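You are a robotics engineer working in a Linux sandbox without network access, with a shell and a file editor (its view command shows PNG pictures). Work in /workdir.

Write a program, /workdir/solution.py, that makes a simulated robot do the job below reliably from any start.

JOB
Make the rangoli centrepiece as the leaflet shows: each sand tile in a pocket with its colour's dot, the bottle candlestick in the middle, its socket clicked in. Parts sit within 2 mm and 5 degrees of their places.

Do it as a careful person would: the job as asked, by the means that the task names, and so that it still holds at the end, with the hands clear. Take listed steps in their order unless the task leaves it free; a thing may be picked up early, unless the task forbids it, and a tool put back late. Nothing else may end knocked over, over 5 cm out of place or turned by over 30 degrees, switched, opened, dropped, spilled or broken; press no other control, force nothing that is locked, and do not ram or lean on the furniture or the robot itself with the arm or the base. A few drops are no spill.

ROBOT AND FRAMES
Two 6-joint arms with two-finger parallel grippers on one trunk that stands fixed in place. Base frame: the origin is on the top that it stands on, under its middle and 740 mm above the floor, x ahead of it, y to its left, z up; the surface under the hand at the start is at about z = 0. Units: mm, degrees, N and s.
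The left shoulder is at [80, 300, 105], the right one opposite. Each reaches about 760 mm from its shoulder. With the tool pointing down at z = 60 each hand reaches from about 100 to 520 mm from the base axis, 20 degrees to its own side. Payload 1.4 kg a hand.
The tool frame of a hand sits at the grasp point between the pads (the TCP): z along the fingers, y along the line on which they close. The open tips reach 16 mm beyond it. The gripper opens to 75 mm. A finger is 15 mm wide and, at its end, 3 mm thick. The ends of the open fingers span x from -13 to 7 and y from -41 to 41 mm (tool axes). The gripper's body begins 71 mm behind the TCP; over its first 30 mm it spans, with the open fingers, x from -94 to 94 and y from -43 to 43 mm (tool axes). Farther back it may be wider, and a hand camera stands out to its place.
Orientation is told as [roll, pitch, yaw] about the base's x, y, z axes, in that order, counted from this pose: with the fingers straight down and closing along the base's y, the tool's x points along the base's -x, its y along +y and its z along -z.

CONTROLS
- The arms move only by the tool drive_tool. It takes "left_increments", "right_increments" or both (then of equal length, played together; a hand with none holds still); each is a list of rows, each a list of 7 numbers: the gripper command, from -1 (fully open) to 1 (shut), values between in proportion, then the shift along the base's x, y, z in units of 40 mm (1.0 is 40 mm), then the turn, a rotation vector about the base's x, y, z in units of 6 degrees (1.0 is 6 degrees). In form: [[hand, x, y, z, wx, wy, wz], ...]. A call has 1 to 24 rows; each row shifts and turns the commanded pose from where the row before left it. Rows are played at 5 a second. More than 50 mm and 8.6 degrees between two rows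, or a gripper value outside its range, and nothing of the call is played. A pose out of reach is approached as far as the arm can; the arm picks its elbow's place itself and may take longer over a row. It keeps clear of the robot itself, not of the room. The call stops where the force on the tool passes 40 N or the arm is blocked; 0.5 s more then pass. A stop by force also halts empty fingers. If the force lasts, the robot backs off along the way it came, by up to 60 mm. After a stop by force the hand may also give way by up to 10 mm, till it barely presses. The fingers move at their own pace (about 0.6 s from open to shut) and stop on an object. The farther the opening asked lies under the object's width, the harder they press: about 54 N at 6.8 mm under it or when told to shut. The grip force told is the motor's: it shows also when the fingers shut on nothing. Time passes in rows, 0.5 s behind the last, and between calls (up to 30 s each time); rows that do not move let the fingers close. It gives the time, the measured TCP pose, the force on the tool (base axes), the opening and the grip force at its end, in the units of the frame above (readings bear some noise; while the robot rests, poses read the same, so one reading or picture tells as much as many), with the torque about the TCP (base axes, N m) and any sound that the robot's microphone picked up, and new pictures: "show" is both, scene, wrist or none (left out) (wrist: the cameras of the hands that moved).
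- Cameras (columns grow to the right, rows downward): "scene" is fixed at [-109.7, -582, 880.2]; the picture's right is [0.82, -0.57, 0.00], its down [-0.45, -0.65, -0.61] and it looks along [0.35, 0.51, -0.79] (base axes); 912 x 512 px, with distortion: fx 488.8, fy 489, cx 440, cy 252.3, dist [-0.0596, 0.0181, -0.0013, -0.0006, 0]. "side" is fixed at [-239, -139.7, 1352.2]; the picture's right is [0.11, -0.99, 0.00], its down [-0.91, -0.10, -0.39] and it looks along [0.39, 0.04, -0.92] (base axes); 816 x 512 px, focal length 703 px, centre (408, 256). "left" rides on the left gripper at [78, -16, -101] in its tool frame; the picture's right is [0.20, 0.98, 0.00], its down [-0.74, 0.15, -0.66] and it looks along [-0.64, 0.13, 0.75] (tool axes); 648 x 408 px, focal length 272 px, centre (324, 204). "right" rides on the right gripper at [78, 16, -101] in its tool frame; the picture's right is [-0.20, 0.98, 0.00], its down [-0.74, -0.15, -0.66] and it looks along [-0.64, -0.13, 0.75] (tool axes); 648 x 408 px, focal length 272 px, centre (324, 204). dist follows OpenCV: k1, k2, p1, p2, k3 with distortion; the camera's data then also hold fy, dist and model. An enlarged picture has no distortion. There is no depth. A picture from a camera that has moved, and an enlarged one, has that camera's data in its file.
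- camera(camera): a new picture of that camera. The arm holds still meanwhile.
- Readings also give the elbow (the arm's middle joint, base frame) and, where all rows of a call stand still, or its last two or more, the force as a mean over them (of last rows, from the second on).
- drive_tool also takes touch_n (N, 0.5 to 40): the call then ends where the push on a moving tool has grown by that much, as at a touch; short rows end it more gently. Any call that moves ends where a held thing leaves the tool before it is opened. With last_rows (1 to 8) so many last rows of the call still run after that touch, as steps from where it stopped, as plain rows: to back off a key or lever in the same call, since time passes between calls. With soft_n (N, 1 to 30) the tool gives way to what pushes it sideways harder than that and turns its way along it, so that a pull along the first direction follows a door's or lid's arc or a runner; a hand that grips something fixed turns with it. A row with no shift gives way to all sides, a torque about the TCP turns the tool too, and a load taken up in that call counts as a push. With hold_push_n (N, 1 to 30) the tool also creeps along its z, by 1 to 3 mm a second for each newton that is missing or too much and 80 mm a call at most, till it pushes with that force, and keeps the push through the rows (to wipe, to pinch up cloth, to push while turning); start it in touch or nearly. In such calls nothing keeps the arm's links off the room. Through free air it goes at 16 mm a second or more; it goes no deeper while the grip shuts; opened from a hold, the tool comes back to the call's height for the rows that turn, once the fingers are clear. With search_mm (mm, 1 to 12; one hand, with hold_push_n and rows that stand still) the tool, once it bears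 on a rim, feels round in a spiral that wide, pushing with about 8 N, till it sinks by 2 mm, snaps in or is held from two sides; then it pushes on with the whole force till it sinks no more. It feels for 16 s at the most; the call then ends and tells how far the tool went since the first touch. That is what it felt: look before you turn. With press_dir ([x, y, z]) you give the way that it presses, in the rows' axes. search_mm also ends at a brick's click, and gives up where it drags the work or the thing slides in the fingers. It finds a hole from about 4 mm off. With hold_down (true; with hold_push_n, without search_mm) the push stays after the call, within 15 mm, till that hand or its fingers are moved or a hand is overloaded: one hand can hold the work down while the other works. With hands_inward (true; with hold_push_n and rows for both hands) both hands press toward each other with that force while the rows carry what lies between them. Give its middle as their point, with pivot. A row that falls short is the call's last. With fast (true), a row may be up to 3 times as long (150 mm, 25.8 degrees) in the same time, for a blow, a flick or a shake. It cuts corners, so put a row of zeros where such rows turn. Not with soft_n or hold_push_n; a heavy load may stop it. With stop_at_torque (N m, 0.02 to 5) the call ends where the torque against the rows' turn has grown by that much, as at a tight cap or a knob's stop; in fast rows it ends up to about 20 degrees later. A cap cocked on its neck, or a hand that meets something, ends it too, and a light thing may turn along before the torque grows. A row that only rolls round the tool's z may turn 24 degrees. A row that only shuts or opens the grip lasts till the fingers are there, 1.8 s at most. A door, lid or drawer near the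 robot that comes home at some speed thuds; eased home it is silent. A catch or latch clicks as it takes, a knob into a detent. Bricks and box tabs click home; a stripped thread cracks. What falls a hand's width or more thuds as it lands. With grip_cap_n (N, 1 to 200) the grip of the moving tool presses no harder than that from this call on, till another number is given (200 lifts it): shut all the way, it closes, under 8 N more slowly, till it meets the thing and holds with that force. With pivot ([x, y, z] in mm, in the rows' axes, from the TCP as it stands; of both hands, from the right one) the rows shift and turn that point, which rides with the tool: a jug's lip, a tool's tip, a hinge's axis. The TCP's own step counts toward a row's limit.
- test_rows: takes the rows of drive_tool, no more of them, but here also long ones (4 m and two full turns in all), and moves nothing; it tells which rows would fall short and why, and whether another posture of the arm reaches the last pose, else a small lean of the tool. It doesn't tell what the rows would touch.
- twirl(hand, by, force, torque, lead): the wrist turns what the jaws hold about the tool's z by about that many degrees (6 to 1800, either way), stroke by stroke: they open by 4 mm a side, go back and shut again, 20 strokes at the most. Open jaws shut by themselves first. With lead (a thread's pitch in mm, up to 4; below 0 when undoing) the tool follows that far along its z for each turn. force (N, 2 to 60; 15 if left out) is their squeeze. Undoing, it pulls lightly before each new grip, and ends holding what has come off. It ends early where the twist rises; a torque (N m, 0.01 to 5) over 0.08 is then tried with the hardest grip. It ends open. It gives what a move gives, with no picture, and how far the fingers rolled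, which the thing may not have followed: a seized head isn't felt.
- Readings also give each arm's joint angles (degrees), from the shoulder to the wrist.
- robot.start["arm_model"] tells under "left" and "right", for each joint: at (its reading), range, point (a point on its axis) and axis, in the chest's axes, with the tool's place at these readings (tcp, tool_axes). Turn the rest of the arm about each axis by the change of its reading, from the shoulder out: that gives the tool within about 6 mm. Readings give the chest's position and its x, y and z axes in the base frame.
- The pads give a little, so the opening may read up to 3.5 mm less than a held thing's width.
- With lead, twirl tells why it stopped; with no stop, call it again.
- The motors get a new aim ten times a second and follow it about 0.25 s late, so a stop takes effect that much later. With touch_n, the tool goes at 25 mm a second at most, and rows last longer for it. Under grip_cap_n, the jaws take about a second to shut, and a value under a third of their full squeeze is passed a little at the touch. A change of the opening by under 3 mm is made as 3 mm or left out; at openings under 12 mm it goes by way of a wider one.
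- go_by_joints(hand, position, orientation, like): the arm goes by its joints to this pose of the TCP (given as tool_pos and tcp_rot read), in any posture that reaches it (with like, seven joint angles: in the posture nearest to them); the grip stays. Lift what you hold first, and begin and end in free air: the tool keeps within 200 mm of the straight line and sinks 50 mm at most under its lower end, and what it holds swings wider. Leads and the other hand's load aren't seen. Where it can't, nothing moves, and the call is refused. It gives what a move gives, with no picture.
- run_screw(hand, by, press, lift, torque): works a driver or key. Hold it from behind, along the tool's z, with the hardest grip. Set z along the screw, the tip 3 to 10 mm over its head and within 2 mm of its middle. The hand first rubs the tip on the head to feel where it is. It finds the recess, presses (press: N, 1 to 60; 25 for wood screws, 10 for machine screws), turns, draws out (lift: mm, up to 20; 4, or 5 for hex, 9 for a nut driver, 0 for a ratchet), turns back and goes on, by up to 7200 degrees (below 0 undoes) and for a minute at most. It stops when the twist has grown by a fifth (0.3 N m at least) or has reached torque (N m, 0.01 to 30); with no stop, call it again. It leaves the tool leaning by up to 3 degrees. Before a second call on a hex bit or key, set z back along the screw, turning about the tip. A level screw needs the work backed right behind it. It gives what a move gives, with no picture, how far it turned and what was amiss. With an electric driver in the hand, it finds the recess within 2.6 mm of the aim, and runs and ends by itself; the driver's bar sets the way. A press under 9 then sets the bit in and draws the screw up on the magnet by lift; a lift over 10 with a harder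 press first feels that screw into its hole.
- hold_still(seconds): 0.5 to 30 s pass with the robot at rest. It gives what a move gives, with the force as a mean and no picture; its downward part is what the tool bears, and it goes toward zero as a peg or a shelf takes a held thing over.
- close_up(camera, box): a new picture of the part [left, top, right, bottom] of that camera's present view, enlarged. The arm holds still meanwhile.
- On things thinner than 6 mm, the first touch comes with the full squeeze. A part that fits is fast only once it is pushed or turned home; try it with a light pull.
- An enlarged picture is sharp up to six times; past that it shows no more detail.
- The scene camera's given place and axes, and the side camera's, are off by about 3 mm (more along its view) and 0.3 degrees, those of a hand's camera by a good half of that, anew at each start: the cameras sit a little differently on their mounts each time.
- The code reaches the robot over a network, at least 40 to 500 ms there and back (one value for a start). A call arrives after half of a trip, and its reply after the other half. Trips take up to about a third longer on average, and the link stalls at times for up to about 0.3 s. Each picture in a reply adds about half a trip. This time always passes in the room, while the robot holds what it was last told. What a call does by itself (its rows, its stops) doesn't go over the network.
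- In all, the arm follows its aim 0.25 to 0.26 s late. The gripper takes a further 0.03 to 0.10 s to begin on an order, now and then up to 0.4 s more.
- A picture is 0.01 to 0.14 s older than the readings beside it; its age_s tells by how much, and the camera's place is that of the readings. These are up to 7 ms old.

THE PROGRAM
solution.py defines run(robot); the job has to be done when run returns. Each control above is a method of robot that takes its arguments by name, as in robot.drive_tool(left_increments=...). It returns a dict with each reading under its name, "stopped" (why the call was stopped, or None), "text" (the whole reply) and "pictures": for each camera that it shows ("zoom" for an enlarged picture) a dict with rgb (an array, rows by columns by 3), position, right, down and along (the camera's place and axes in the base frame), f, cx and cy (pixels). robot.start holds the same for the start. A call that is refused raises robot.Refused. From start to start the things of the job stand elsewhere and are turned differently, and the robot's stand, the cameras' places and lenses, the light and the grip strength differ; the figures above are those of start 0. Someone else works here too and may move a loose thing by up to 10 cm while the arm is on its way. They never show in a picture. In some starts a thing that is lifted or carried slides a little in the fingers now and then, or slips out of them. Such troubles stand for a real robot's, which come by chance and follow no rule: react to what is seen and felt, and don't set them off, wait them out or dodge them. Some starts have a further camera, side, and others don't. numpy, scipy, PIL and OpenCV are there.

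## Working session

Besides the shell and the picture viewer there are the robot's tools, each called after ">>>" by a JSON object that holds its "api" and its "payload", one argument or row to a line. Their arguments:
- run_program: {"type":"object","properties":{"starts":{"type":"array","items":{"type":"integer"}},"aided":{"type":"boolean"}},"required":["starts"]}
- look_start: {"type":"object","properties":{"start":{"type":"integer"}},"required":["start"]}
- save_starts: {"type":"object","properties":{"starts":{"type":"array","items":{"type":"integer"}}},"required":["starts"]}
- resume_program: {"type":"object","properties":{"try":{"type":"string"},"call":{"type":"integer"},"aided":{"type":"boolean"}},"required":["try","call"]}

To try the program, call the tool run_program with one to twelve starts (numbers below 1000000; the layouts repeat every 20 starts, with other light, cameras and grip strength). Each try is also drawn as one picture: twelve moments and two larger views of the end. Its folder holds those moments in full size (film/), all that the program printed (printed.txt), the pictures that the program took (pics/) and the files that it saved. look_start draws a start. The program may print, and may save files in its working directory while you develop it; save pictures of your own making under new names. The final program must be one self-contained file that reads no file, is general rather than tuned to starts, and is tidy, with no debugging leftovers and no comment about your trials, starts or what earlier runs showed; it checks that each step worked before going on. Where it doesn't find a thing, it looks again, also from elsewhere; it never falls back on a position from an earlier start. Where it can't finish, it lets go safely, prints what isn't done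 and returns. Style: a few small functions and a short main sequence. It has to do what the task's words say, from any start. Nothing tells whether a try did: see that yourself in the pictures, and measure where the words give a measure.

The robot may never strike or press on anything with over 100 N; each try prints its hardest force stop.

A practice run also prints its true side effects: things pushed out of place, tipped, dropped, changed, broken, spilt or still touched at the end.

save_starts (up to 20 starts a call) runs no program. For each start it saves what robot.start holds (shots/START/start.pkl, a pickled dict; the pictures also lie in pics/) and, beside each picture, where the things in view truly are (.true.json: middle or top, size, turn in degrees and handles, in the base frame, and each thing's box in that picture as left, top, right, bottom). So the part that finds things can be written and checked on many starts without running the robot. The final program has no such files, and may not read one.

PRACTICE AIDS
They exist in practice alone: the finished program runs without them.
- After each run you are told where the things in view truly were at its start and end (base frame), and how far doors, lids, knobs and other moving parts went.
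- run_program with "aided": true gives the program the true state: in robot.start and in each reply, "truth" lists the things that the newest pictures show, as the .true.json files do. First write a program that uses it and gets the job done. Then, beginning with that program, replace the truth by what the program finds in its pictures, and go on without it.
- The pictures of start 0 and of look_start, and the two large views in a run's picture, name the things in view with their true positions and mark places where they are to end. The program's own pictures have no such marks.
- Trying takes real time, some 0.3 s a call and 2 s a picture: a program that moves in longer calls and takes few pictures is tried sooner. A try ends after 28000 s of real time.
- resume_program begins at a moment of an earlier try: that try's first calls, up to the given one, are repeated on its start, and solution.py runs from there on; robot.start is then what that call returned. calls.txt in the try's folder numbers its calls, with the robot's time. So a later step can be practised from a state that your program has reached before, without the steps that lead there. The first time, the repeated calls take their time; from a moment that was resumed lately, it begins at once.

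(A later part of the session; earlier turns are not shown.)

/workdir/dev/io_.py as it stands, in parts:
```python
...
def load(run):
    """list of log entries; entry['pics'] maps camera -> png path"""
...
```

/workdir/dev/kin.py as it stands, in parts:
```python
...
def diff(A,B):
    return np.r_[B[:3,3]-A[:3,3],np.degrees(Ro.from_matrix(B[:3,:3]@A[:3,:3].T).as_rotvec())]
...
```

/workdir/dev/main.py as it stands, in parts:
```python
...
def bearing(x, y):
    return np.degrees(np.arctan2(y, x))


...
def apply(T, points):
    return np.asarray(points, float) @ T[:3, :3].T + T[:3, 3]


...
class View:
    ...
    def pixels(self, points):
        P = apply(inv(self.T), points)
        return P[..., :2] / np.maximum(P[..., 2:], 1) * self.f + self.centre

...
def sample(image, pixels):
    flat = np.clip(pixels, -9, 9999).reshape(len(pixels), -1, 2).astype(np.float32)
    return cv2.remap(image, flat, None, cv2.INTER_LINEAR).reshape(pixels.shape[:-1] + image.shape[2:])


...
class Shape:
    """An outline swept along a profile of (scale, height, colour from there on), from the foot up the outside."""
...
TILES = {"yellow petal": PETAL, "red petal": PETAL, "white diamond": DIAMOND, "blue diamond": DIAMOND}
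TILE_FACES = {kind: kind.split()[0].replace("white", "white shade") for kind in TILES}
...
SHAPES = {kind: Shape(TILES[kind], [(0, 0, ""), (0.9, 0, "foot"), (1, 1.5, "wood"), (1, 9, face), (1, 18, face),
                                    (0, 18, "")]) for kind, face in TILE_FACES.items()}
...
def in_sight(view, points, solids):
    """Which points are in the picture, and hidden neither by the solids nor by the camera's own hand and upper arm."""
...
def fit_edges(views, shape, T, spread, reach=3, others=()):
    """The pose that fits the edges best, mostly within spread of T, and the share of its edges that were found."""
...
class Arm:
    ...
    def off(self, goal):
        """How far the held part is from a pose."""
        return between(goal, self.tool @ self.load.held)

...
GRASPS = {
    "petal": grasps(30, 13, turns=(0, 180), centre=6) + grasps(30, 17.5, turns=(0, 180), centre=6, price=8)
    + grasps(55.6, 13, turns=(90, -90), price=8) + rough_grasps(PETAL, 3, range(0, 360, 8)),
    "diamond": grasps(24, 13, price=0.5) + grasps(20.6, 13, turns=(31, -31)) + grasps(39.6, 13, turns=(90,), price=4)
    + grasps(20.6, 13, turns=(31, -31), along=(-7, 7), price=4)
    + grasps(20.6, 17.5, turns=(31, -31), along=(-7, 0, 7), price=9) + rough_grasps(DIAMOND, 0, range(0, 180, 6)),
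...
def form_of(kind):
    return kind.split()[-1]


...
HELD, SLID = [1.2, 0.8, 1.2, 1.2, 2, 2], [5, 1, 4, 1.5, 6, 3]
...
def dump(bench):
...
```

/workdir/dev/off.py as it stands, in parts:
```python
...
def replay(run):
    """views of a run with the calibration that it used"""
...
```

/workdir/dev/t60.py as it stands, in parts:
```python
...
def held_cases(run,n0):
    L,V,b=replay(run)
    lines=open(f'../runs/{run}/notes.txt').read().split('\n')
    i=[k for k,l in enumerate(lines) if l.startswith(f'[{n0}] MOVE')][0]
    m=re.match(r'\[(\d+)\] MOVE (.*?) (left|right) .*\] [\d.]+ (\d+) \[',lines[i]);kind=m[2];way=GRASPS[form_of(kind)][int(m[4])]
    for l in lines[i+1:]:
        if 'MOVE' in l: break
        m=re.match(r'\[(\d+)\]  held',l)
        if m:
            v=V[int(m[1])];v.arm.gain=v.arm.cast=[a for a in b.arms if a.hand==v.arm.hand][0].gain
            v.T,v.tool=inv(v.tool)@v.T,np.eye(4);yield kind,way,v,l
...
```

View /workdir/v/a.png

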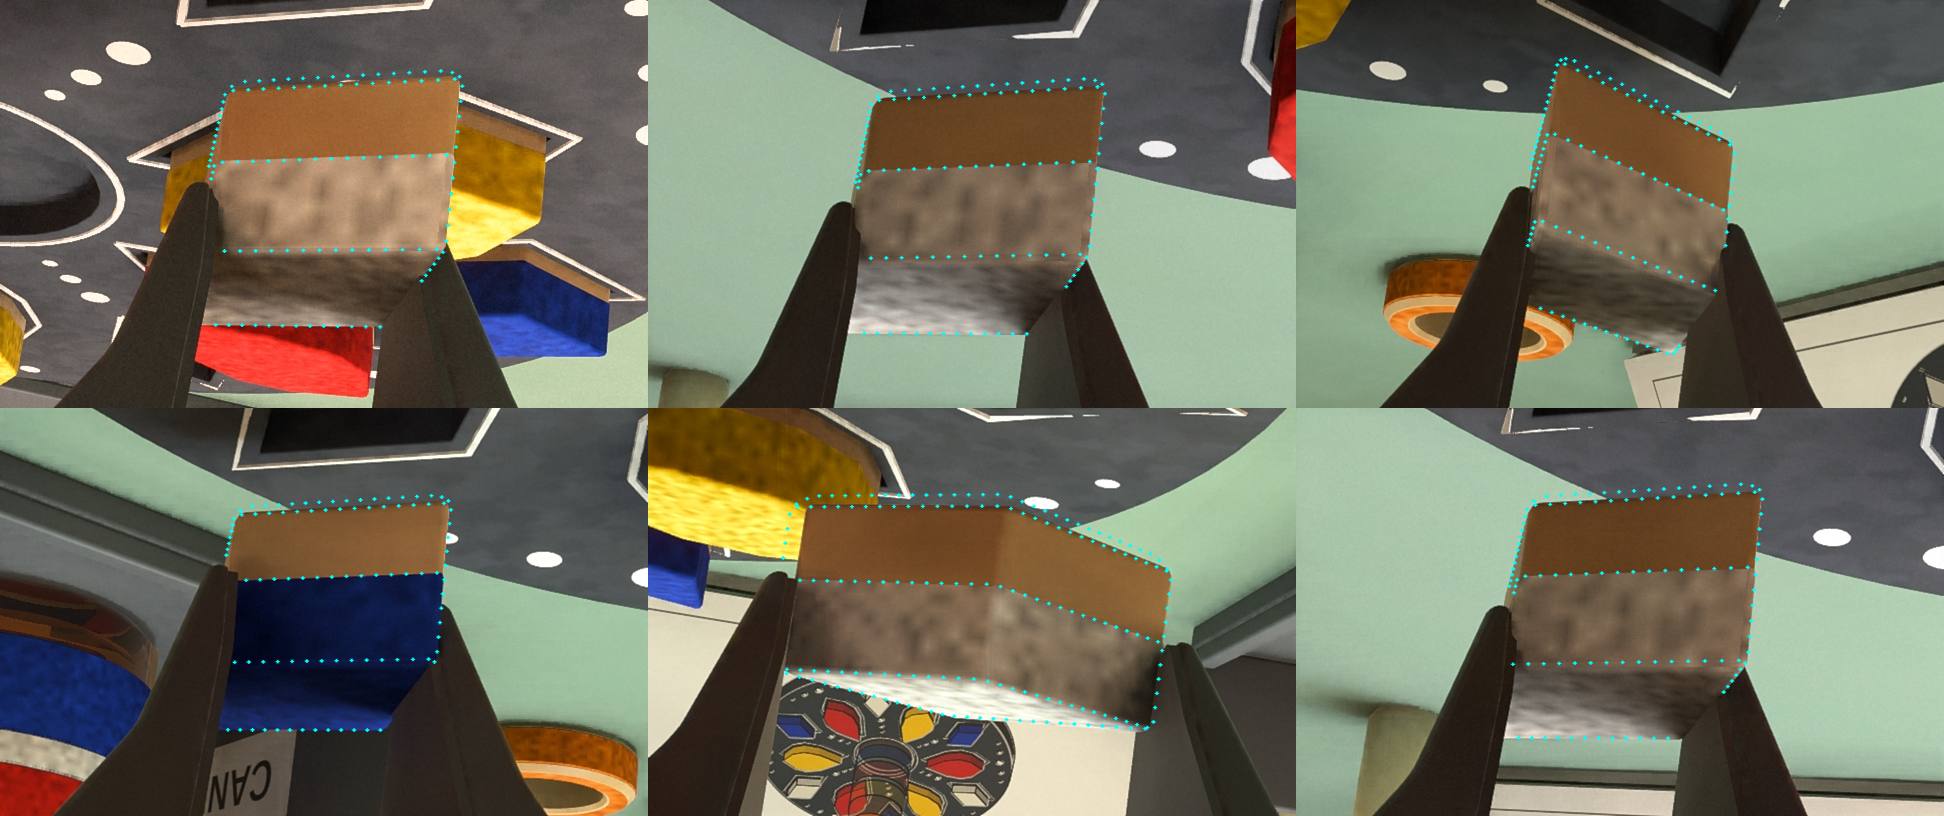

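```bash
cd /workdir/dev; cat > t61.py <<'E'
"""collect seated-tile views: (kind, pitch, view, goal, others-free)"""
from off import *
import re,sys,pickle,collections
out=[]
for run in sorted(os.listdir('../runs')):
    f=f'../runs/{run}/notes.txt'
    if not os.path.exists(f) or run[:3] not in('026','027','028'): continue
    L,V,b=replay(run);kind=None
    for line in open(f):
        m=re.match(r'\[(\d+)\] MOVE (.*?) (left|right) .*-> (\w+).*\] [\d.]+ (\d+) \[',line)
        if m: kind,i,n0=m[2],int(m[5]),int(m[1]);continue
        if 'TROUBLE' in line: kind=None
        m=re.match(r'\[(\d+)\]  seat (\[.*?\]) (\S+) True',line)
        if m and kind in TILES:
            n=int(m[1]);v=V[n];off=np.array(eval(m[2]));u=v.T[:3,2].copy();u[2]=0;u/=norm(u)
            out.append((form_of(kind),(-28,-20,-10,0,10,20,28,35,45)[i%9],off[:3]@u,off[:3]@[-u[1],u[0],0],off[2],float(m[3]),run,n,n0,kind))
D=collections.defaultdict(list)
for o in out: D[o[:2]].append(o[2:6])
for k in sorted(D): print(k,len(D[k]),np.mean(D[k],0),np.std(D[k],0))
pickle.dump(out,open('seatlist.pkl','wb'))
E
timeout 570 python t61.py
```

```text
('diamond', -20) 3 [-0.43 -0.01  3.05  0.95] [0.8  0.43 2.42 0.02]
('diamond', -10) 3 [-0.64  0.09  0.15  0.91] [0.27 0.47 0.27 0.  ]
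('diamond', 0) 89 [-0.5   0.08  0.25  0.91] [0.33 0.35 0.48 0.05]
('diamond', 10) 30 [-0.3   0.21  0.1   0.92] [0.31 0.29 0.29 0.04]
('diamond', 20) 29 [-0.33  0.19 -0.09  0.93] [0.29 0.27 0.29 0.04]
('diamond', 28) 15 [-0.26  0.12 -0.27  0.91] [0.26 0.19 0.24 0.03]
('diamond', 35) 2 [-0.18 -0.15 -0.26  0.89] [0.06 0.04 0.09 0.08]
('diamond', 45) 1 [-1.06  0.51 -0.18  0.72] [0. 0. 0. 0.]
('petal', -10) 5 [-0.77  0.17  1.03  0.97] [0.32 0.14 0.36 0.01]
('petal', 0) 89 [-0.72  0.06  0.6   0.96] [0.33 0.21 0.25 0.03]
('petal', 10) 28 [-0.59  0.04  0.23  0.96] [0.35 0.24 0.15 0.03]
('petal', 20) 26 [-0.49  0.05 -0.05  0.96] [0.2  0.19 0.15 0.02]
('petal', 28) 18 [-0.32  0.03 -0.14  0.97] [0.2  0.13 0.1  0.02]
('petal', 35) 6 [-0.3  -0.05 -0.35  0.96] [0.31 0.13 0.02 0.03]
```

```bash
cd /workdir/dev; cat > t62.py <<'E'
"""collect in-hand tile views (first look of a move), with nominal grasp"""
from off import *
import re,pickle
out=[]
for run in sorted(os.listdir('../runs')):
    f=f'../runs/{run}/notes.txt'
    if not os.path.exists(f) or run[:3] not in('026','027','028'): continue
    L,V,b=replay(run);cur=None;gains={a.hand:a.gain for a in b.arms}
    for line in open(f):
        m=re.match(r'\[(\d+)\] MOVE (.*?) (left|right) .*-> (\w+).*\] [\d.]+ (\d+) \[',line)
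        if m:
            cur=dict(run=run,kind=m[2],i=int(m[5]),n0=int(m[1]),view=None,tries=0) if m[2] in TILES and m[4]=='home' else None
            if cur: out.append(cur)
            continue
        if 'TROUBLE' in line: cur=None
        if not cur: continue
        m=re.match(r'\[(\d+)\]  held',line)
        if m and cur['view'] is None:
            v=V[int(m[1])];v.arm.gain=v.arm.cast=gains[v.arm.hand];v.T,v.tool=inv(v.tool)@v.T,np.eye(4);cur['view']=v
        if ' over ' in line: cur['tries']+=1
out=[o for o in out if o['view'] is not None]
rng=np.random.default_rng(0)
out=[o for o in out if o['i']%9>=5 or o['tries']>1 or rng.random()<.3]
pickle.dump(out,open('heldviews.pkl','wb'));print(len(out))
E
timeout 570 python t62.py; cat p2_vis.py | head -80
```

```text
183

# ---------------------------------------------------------------- pictures

# Greenness, warmth and brightness, each from and to, with the table's green as the standard.
COLOURS = {"green": (0.14, 0.5, -0.2, 0.25, 60, 999), "white": (-0.13, 0.12, -0.12, 0.2, 165, 999),
           "cream": (-0.1, 0.24, 0.13, 0.52, 110, 999), "red": (-1.1, -0.42, 0.45, 1, 55, 999),
           "blue": (-1, -0.1, -1, -0.4, 25, 999), "yellow": (0.25, 1, 0.45, 1, 115, 999),
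           "orange": (-0.42, 0.15, 0.35, 1, 70, 999), "brass": (-0.3, 0.55, 0.45, 1, 30, 225),
           "wood": (-0.05, 0.1, 0.42, 0.72, 80, 999), "shade": (-0.05, 0.05, 0, 0.35, 90, 999)}


def bits_of(names):
    return sum(1 << k for k, colour in enumerate(COLOURS) if colour in names.split())


class View:
    """A hand camera's picture; its pose follows the arm's calibration."""

    def __init__(self, arm, picture):
        self.arm, self.rgb, self.width, self.play = arm, picture["rgb"], arm.width, arm.play
        self.f, self.centre = picture["f"], np.array([picture["cx"], picture["cy"]]) - 0.5
        self.q = joints(arm.hand, camera_pose(picture) @ inv(arm.mount))
        self.update()

    def update(self):
        self.tool = true_tool(self.arm.hand, self.arm.errors, self.q, self.play)
        self.T = self.tool @ self.arm.mount @ pose(*self.arm.errors[15:21])

    @cached_property
    def colours(self):
        return colour_bits(balanced(self))

    def mask(self, colours):
        return (self.colours & bits_of(colours) > 0).astype(np.uint8)

    def pixels(self, points):
        P = apply(inv(self.T), points)
        return P[..., :2] / np.maximum(P[..., 2:], 1) * self.f + self.centre

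    def scale(self, points):
        """Pixels per mm at these points."""
        return self.f / np.maximum(apply(inv(self.T), points)[..., 2], 1)

    def ground(self, pixels, z):
        ray = np.insert((pixels - self.centre) / self.f, 2, 1, axis=-1) @ self.T[:3, :3].T
        return self.T[:3, 3] + ray * (z - self.T[2, 3]) / np.minimum(ray[..., 2:], -0.05)

    def contains(self, pixels, border=0):
        return ((pixels >= border) & (pixels <= np.array(self.rgb.shape[1::-1]) - 1 - border)).all(-1)


def camera_pose(picture):
    T = np.eye(4)
    T[:3] = np.transpose([picture[key] for key in ("right", "down", "along", "position")])
    return T


def sample(image, pixels):
    flat = np.clip(pixels, -9, 9999).reshape(len(pixels), -1, 2).astype(np.float32)
    return cv2.remap(image, flat, None, cv2.INTER_LINEAR).reshape(pixels.shape[:-1] + image.shape[2:])


# ---------------------------------------------------------------- the slate (its frame is on its top face)

SLATE_TOP, SLATE_RADIUS, POCKET_DEPTH = 20, 124, 6
DOTS = np.array([(r * cos(a + turn), r * sin(a + turn), z, size) for turn in range(0, 360, 60) for r, a, z, size in [
    (74, 0, -6.1, 6.5), (95, 30, -6.1, 6.5), (40, 30, 0, 1.5), (48, 30, 0, 2.1), (58, 30, 0, 2.9), (113, 0, 0, 3.4),
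    (115, 8, 0, 2.5), (115, -8, 0, 2.5), (117, 15, 0, 1.7), (117, -15, 0, 1.7)]])


def bright_dots(view):
    """Middle and radius, in pixels, of each small bright ellipse."""
    grey = cv2.GaussianBlur(view.rgb.max(2).astype(np.float32), (0, 0), 0.6)
    grey -= cv2.morphologyEx(grey, cv2.MORPH_OPEN, np.ones((int(view.f / 7),) * 2, np.uint8))
    found = []
    for level in (45, 85):
        _, labels, boxes, _ = cv2.connectedComponentsWithStats((grey > level).astype(np.uint8), connectivity=4)
        for label, (x, y, w, h, area) in enumerate(boxes):
            if 3 < area and w * h < 2.5 * area and max(w, h) < view.f / 6 and view.contains(
                    np.array([[x, y], [x + w, y + h]]), 2).all():
```

```bash
cd /workdir/dev; cat > t63.py <<'E'
from off import *
import pickle,collections,main
H=pickle.load(open('heldviews.pkl','rb'))
class NoFoot(Shape):
    def edges(s,T,eye):
        P,a,sd=Shape.edges(s,T,eye);k=apply(inv(T),P)[:,2]>3;return P[k],a[k],sd[k]
R=collections.defaultdict(list)
for h in H:
    kind=h['kind'];v=h['view'];way=GRASPS[form_of(kind)][h['i']];face=TILE_FACES[kind]
    sh=NoFoot(TILES[kind],[(0,0,''),(1,0,'wood'),(1,9,face),(1,18,face),(0,18,'')])
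    T0=inv(way.T);T,s=fit_edges([v],sh,T0,HELD,6);T2,s2=fit_edges([v],SHAPES[kind],T0,HELD,6)
    eye=apply(inv(T),v.T[:3,3]);u=eye-[0,0,9];u/=norm(u)
    pitch=(-28,-20,-10,0,10,20,28,35,45)[h['i']%9]
    near=(apply(inv(T),T2[:3,3]))@u
    R[form_of(kind),pitch].append([s,s2,near,apply(inv(T0),T[:3,3])@u,h['tries']])
    # bottom silhouette along each facing side: which z on the wall does it correspond to
    O=np.array(TILES[kind])
    for a,b in zip(O,np.roll(O,-1,0)):
        n=np.array([(b-a)[1],-(b-a)[0]]);n/=norm(n);m=(a+b)/2;d=eye[:2]-m
        if d@n<0.5*norm(d) or norm(b-a)<12: continue
        zs=np.arange(-2,4,.05);P=np.array([[[*(a+(b-a)*t),z] for z in zs] for t in np.linspace(.3,.7,15)])
        if not in_sight(v,apply(T,P[:,-1]+[*n*.2,0]),[]).all(): continue
        pr=sample(v.rgb.astype(np.float32),v.pixels(apply(T,P))).mean(0);g=norm(np.diff(cv2.GaussianBlur(pr[None],(0,0),2)[0],axis=0),axis=1)
        R['foot',form_of(kind),int(bearing(d@n,eye[2])//5*5)].append([zs[g.argmax()]])
for k in sorted(R,key=str):
    if k[0]=='foot': print(k,len(R[k]),np.percentile(R[k],[20,50,80]))
    else: print(k,len(R[k]),np.mean(R[k],0),np.std(R[k],0))
E
timeout 570 python t63.py
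```

```text
('diamond', -20) 1 [ 0.94  0.96 -0.12 -0.87  1.  ] [0. 0. 0. 0. 0.]
('diamond', 0) 29 [ 0.87  0.89 -0.22  0.41  1.17] [0.1  0.07 0.36 0.4  0.38]
('diamond', 10) 8 [0.72 0.8  0.25 0.64 1.38] [0.04 0.03 0.22 0.86 0.48]
('diamond', 20) 29 [0.76 0.82 0.17 0.01 1.1 ] [0.07 0.05 0.28 0.33 0.3 ]
('diamond', 28) 15 [ 0.69  0.75 -0.27  0.05  1.4 ] [0.07 0.05 0.5  0.29 0.88]
('diamond', 35) 7 [ 0.69  0.66 -0.25  0.25  3.43] [0.11 0.04 0.32 0.33 1.05]
('diamond', 45) 2 [0.7  0.59 0.23 0.35 2.5 ] [0.12 0.13 0.67 0.14 1.5 ]
('foot', 'diamond', 20) 3 [0.57 0.75 0.93]
('foot', 'diamond', 25) 2 [0.99 1.05 1.11]
('foot', 'diamond', 30) 5 [1.2  1.25 1.25]
('foot', 'diamond', 35) 7 [-1.05 -0.2   1.14]
('foot', 'diamond', 40) 14 [0.21 1.15 1.2 ]
('foot', 'diamond', 45) 9 [0.89 1.1  1.2 ]
('foot', 'diamond', 50) 19 [1.1  1.15 1.3 ]
('foot', 'diamond', 55) 6 [1.2  1.23 1.25]
('foot', 'diamond', 60) 15 [1.29 1.5  1.55]
('foot', 'diamond', 65) 17 [1.22 1.45 1.77]
('foot', 'diamond', 75) 1 [1.8 1.8 1.8]
('foot', 'petal', 40) 2 [1.02 1.05 1.08]
('foot', 'petal', 45) 4 [1.11 1.15 1.17]
('foot', 'petal', 50) 22 [1.16 1.23 1.3 ]
('foot', 'petal', 55) 6 [1.2  1.25 1.35]
('foot', 'petal', 60) 22 [1.21 1.35 1.4 ]
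('foot', 'petal', 65) 25 [1.3  1.45 1.55]
('foot', 'petal', 70) 13 [1.19 1.35 1.5 ]
('foot', 'petal', 75) 3 [1.   1.15 1.24]
('petal', -10) 2 [ 0.93  0.93  0.16 -0.23  1.5 ] [0.04 0.04 0.08 0.02 0.5 ]
('petal', 0) 27 [0.92 0.92 0.1  0.18 1.15] [0.07 0.05 0.17 0.39 0.36]
('petal', 10) 12 [0.88 0.91 0.15 0.18 1.33] [0.09 0.07 0.06 0.31 0.62]
('petal', 20) 27 [0.85 0.89 0.2  0.01 1.15] [0.11 0.08 0.08 0.31 0.45]
('petal', 28) 18 [0.79 0.84 0.15 0.13 1.56] [0.06 0.05 0.08 0.31 0.83]
('petal', 35) 6 [0.75 0.83 0.38 0.12 1.  ] [0.03 0.03 0.14 0.32 0.  ]
```

```bash
cd /workdir/dev; cat res0.py; cat kin.py | head -60; cat > resume.py <<'E'
from main import *
import main,pickle
def go(robot):
    def pics():
        robot.camera(camera='left');robot.close_up(camera='left',box=[230,60,450,198])
    pics()
    for k in range(4):
        r=robot.drive_tool(left_increments=[[1,0,0,-3/40,0,0,0],[1,0,0,0,0,0,0],[1,0,0,0,0,0,0]]);print(r['left_tool_pos'],r['left_force']);pics()
    robot.close_up(camera='scene',box=[330,130,600,282])
E
python -c "import off"
```

```text
from main import *
import main,pickle
from io_ import load,pic
def restore(robot,run,call):
    L=load(run);robot.start={**L[0]['r'],'pictures':{k:pic(v) for k,v in L[0]['pics'].items()}}
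    b=pickle.load(open(f'/workdir/runs/{run}/bench{call}.pkl','rb'));b.fixed=b.fixed.astype(np.float32)
    r=robot.hold_still(seconds=.5)
    for a in b.arms: a.robot=robot;a.note(r)
    return b
import numpy as np, json
from scipy.spatial.transform import Rotation as Ro
SIDE={'left':-1,'right':1}
L1,L2,L3,BEND=264.05,252.25,74.0,13.77
TCP=np.array([44.0,0,166.3])
LO=np.array([-145,-86,4,-87,-86,-116.]);HI=np.array([145,116,173,87,86,116.])
DOWN=np.diag([-1.,1,-1])
def rot(ax,deg): return Ro.from_euler(ax,deg,degrees=True).as_matrix()
def pose(R,p):
    T=np.eye(4);T[:3,:3]=R;T[:3,3]=p;return T
def fk(hand,q):
    a,b,c,d,e,g=q
    u=lambda t:np.array([np.sin(np.radians(t)),0,np.cos(np.radians(t))])
    Rz=rot('z',a)
    W=np.array([60,-300*SIDE[hand],105])+Rz@(np.array([20,0,0])+L1*u(b)+L2*u(b+c-BEND)+L3*u(b+c+d))
    R=Rz@rot('y',b+c+d)@rot('x',e)@rot('z',g)
    return pose(R,W+R@TCP)
def ik(hand,T):
    R=T[:3,:3];W=T[:3,3]-R@TCP-np.array([60,-300*SIDE[hand],105])
    a=np.degrees(np.arctan2(W[1],W[0]))
    th,e,g=Ro.from_matrix(rot('z',-a)@R).as_euler('YXZ',degrees=True);th%=360
    x=np.hypot(W[0],W[1])-20-L3*np.sin(np.radians(th));z=W[2]-L3*np.cos(np.radians(th))
    k=(x*x+z*z-L1*L1-L2*L2)/(2*L1*L2)
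    if abs(k)>1: return None
    el=np.arccos(k);b=np.degrees(np.arctan2(x,z)-np.arctan2(L2*np.sin(el),L1+L2*np.cos(el)))
    c=np.degrees(el)+BEND
    return np.array([a,b,c,th-b-c,e,g])
def margin(q): return -99 if q is None else min((q-LO).min(),(HI-q).min())
def joints(hand,r):
    j=r[hand+'_joint angles'];s=SIDE[hand]
    return np.array([s*j[0],j[1],j[3],j[4],s*(j[5]-90),s*j[6]])
def read(hand,r):
    return pose(rot('xyz',r[hand+'_tcp_rot'])@DOWN,r[hand+'_tool_pos'])
def tp(x,y,z,yaw=0,pitch=0,roll=0):
    return pose(rot('z',yaw)@rot('y',-pitch)@rot('x',roll)@DOWN,[x,y,z])
def diff(A,B):
    return np.r_[B[:3,3]-A[:3,3],np.degrees(Ro.from_matrix(B[:3,:3]@A[:3,:3].T).as_rotvec())]
class Rec:
    def __init__(s,robot):
        s.r=robot;s.n=0;s.start=robot.start;s.Refused=robot.Refused;s.f=open('log.jsonl','w');s.put('start',{},robot.start)
    def put(s,name,kw,r):
        d={k:v for k,v in r.items() if k not in('pictures',)}
        d['cams']=list(r.get('pictures',{}) or {})
        s.f.write(json.dumps({'n':s.n,'call':name,'kw':kw,'r':d},default=lambda o:o.tolist())+'\n');s.f.flush()
    def __getattr__(s,name):
        def f(**kw):
            r=getattr(s.r,name)(**kw);s.n+=1;s.put(name,kw,r);return r
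        return f
class Arm:
    def __init__(s,robot,hand):
        s.robot=robot;s.hand=hand;s.r=robot.start;s.cmd=read(hand,s.r);s.grip=-1
    @property
    def T(s): return read(s.hand,s.r)
    @property
    def q(s): return joints(s.hand,s.r)
    def play(s,poses,still=0,**kw):
        rows=[]
        for P in poses:
            d=diff(s.cmd,P);rows.append([s.grip,*(d[:3]/40),*(d[3:]/6)]);s.cmd=P
        rows+=[[s.grip,0,0,0,0,0,0]]*still
```

>>> {"api": "resume_program", "payload": {
  "try": "027_start2010",
  "call": 389
}}

```text
start 2010: the program ran to its end; ended at 740 s after 15 calls; force stops 0; side effects: rangoli diamond1 is still touched; picture: runs/029_start2010/film.png
truly, at the start (base frame, mm): rangoli slate middle [266.0, -120.0, 10.0], turned 4.0 degrees; red petal tile middle [263.0, 264.0, 15.0], turned -45.0 degrees; yellow petal tile middle [321.0, 169.0, 15.0], turned 19.0 degrees; red petal tile middle [454.0, -6.0, 9.0], turned 34.0 degrees; yellow petal tile middle [257.0, 103.0, 15.0], turned 176.0 degrees; red petal tile middle [349.0, 277.0, 15.0], turned 9.0 degrees; yellow petal tile middle [418.0, 97.0, 15.0], turned 135.0 degrees; blue diamond tile middle [317.0, 93.0, 15.0], turned 102.0 degrees; white diamond tile middle [478.0, 212.0, 15.0], turned 132.0 degrees; blue diamond tile middle [441.0, 161.0, 15.0], turned 6.0 degrees; white diamond tile middle [190.0, 248.0, 9.0], turned 93.0 degrees; blue diamond tile middle [349.0, 219.0, 15.0], turned 6.0 degrees; white diamond tile middle [441.0, 277.0, 15.0], turned -4.0 degrees; striped stubby bottle middle [369.0, -364.0, 81.0], turned -99.0 degrees; orange neck ring middle [222.0, -322.0, 12.0], turned -93.0 degrees; drip dish middle [306.0, -472.0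, 12.0], turned 90.0 degrees
truly, at the end (base frame, mm): rangoli slate middle [266.0, -120.0, 10.0], turned 4.0 degrees; red petal tile middle [262.0, -49.0, 23.0], turned 94.0 degrees; yellow petal tile middle [272.0, -190.0, 23.0], turned -86.0 degrees; red petal tile middle [330.0, -151.0, 23.0], turned -26.0 degrees; yellow petal tile middle [204.0, -89.0, 23.0], turned 154.0 degrees; red petal tile middle [209.0, -159.0, 23.0], turned -146.0 degrees; yellow petal tile middle [325.0, -81.0, 23.0], turned 34.0 degrees; blue diamond tile middle [225.0, -205.0, 23.0], turned 64.0 degrees; white diamond tile middle [310.0, -39.0, 29.0], turned 64.0 degrees; blue diamond tile middle [361.0, -113.0, 23.0], turned 4.0 degrees; white diamond tile middle [190.0, 248.0, 9.0], turned 93.0 degrees; blue diamond tile middle [214.0, -41.0, 23.0], turned -56.0 degrees; white diamond tile middle [441.0, 277.0, 15.0], turned -4.0 degrees; striped stubby bottle middle [369.0, -364.0, 81.0], turned -99.0 degrees; orange neck ring middle [222.0, -322.0, 12.0], turned -93.0 degrees; drip dish middle [306.0, -472.0, 12.0], turned 90.0 degrees
[306.5, -39.5, 54.4] [-1.1, 0.7, 2.6]
[306.5, -40.9, 53.9] [1.1, 0.5, 7.1]
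[306.4, -41.1, 53.2] [-0.9, 2.1, 11.8]
[306.0, -41.8, 52.3] [-1.3, 5.3, 16.2]
```

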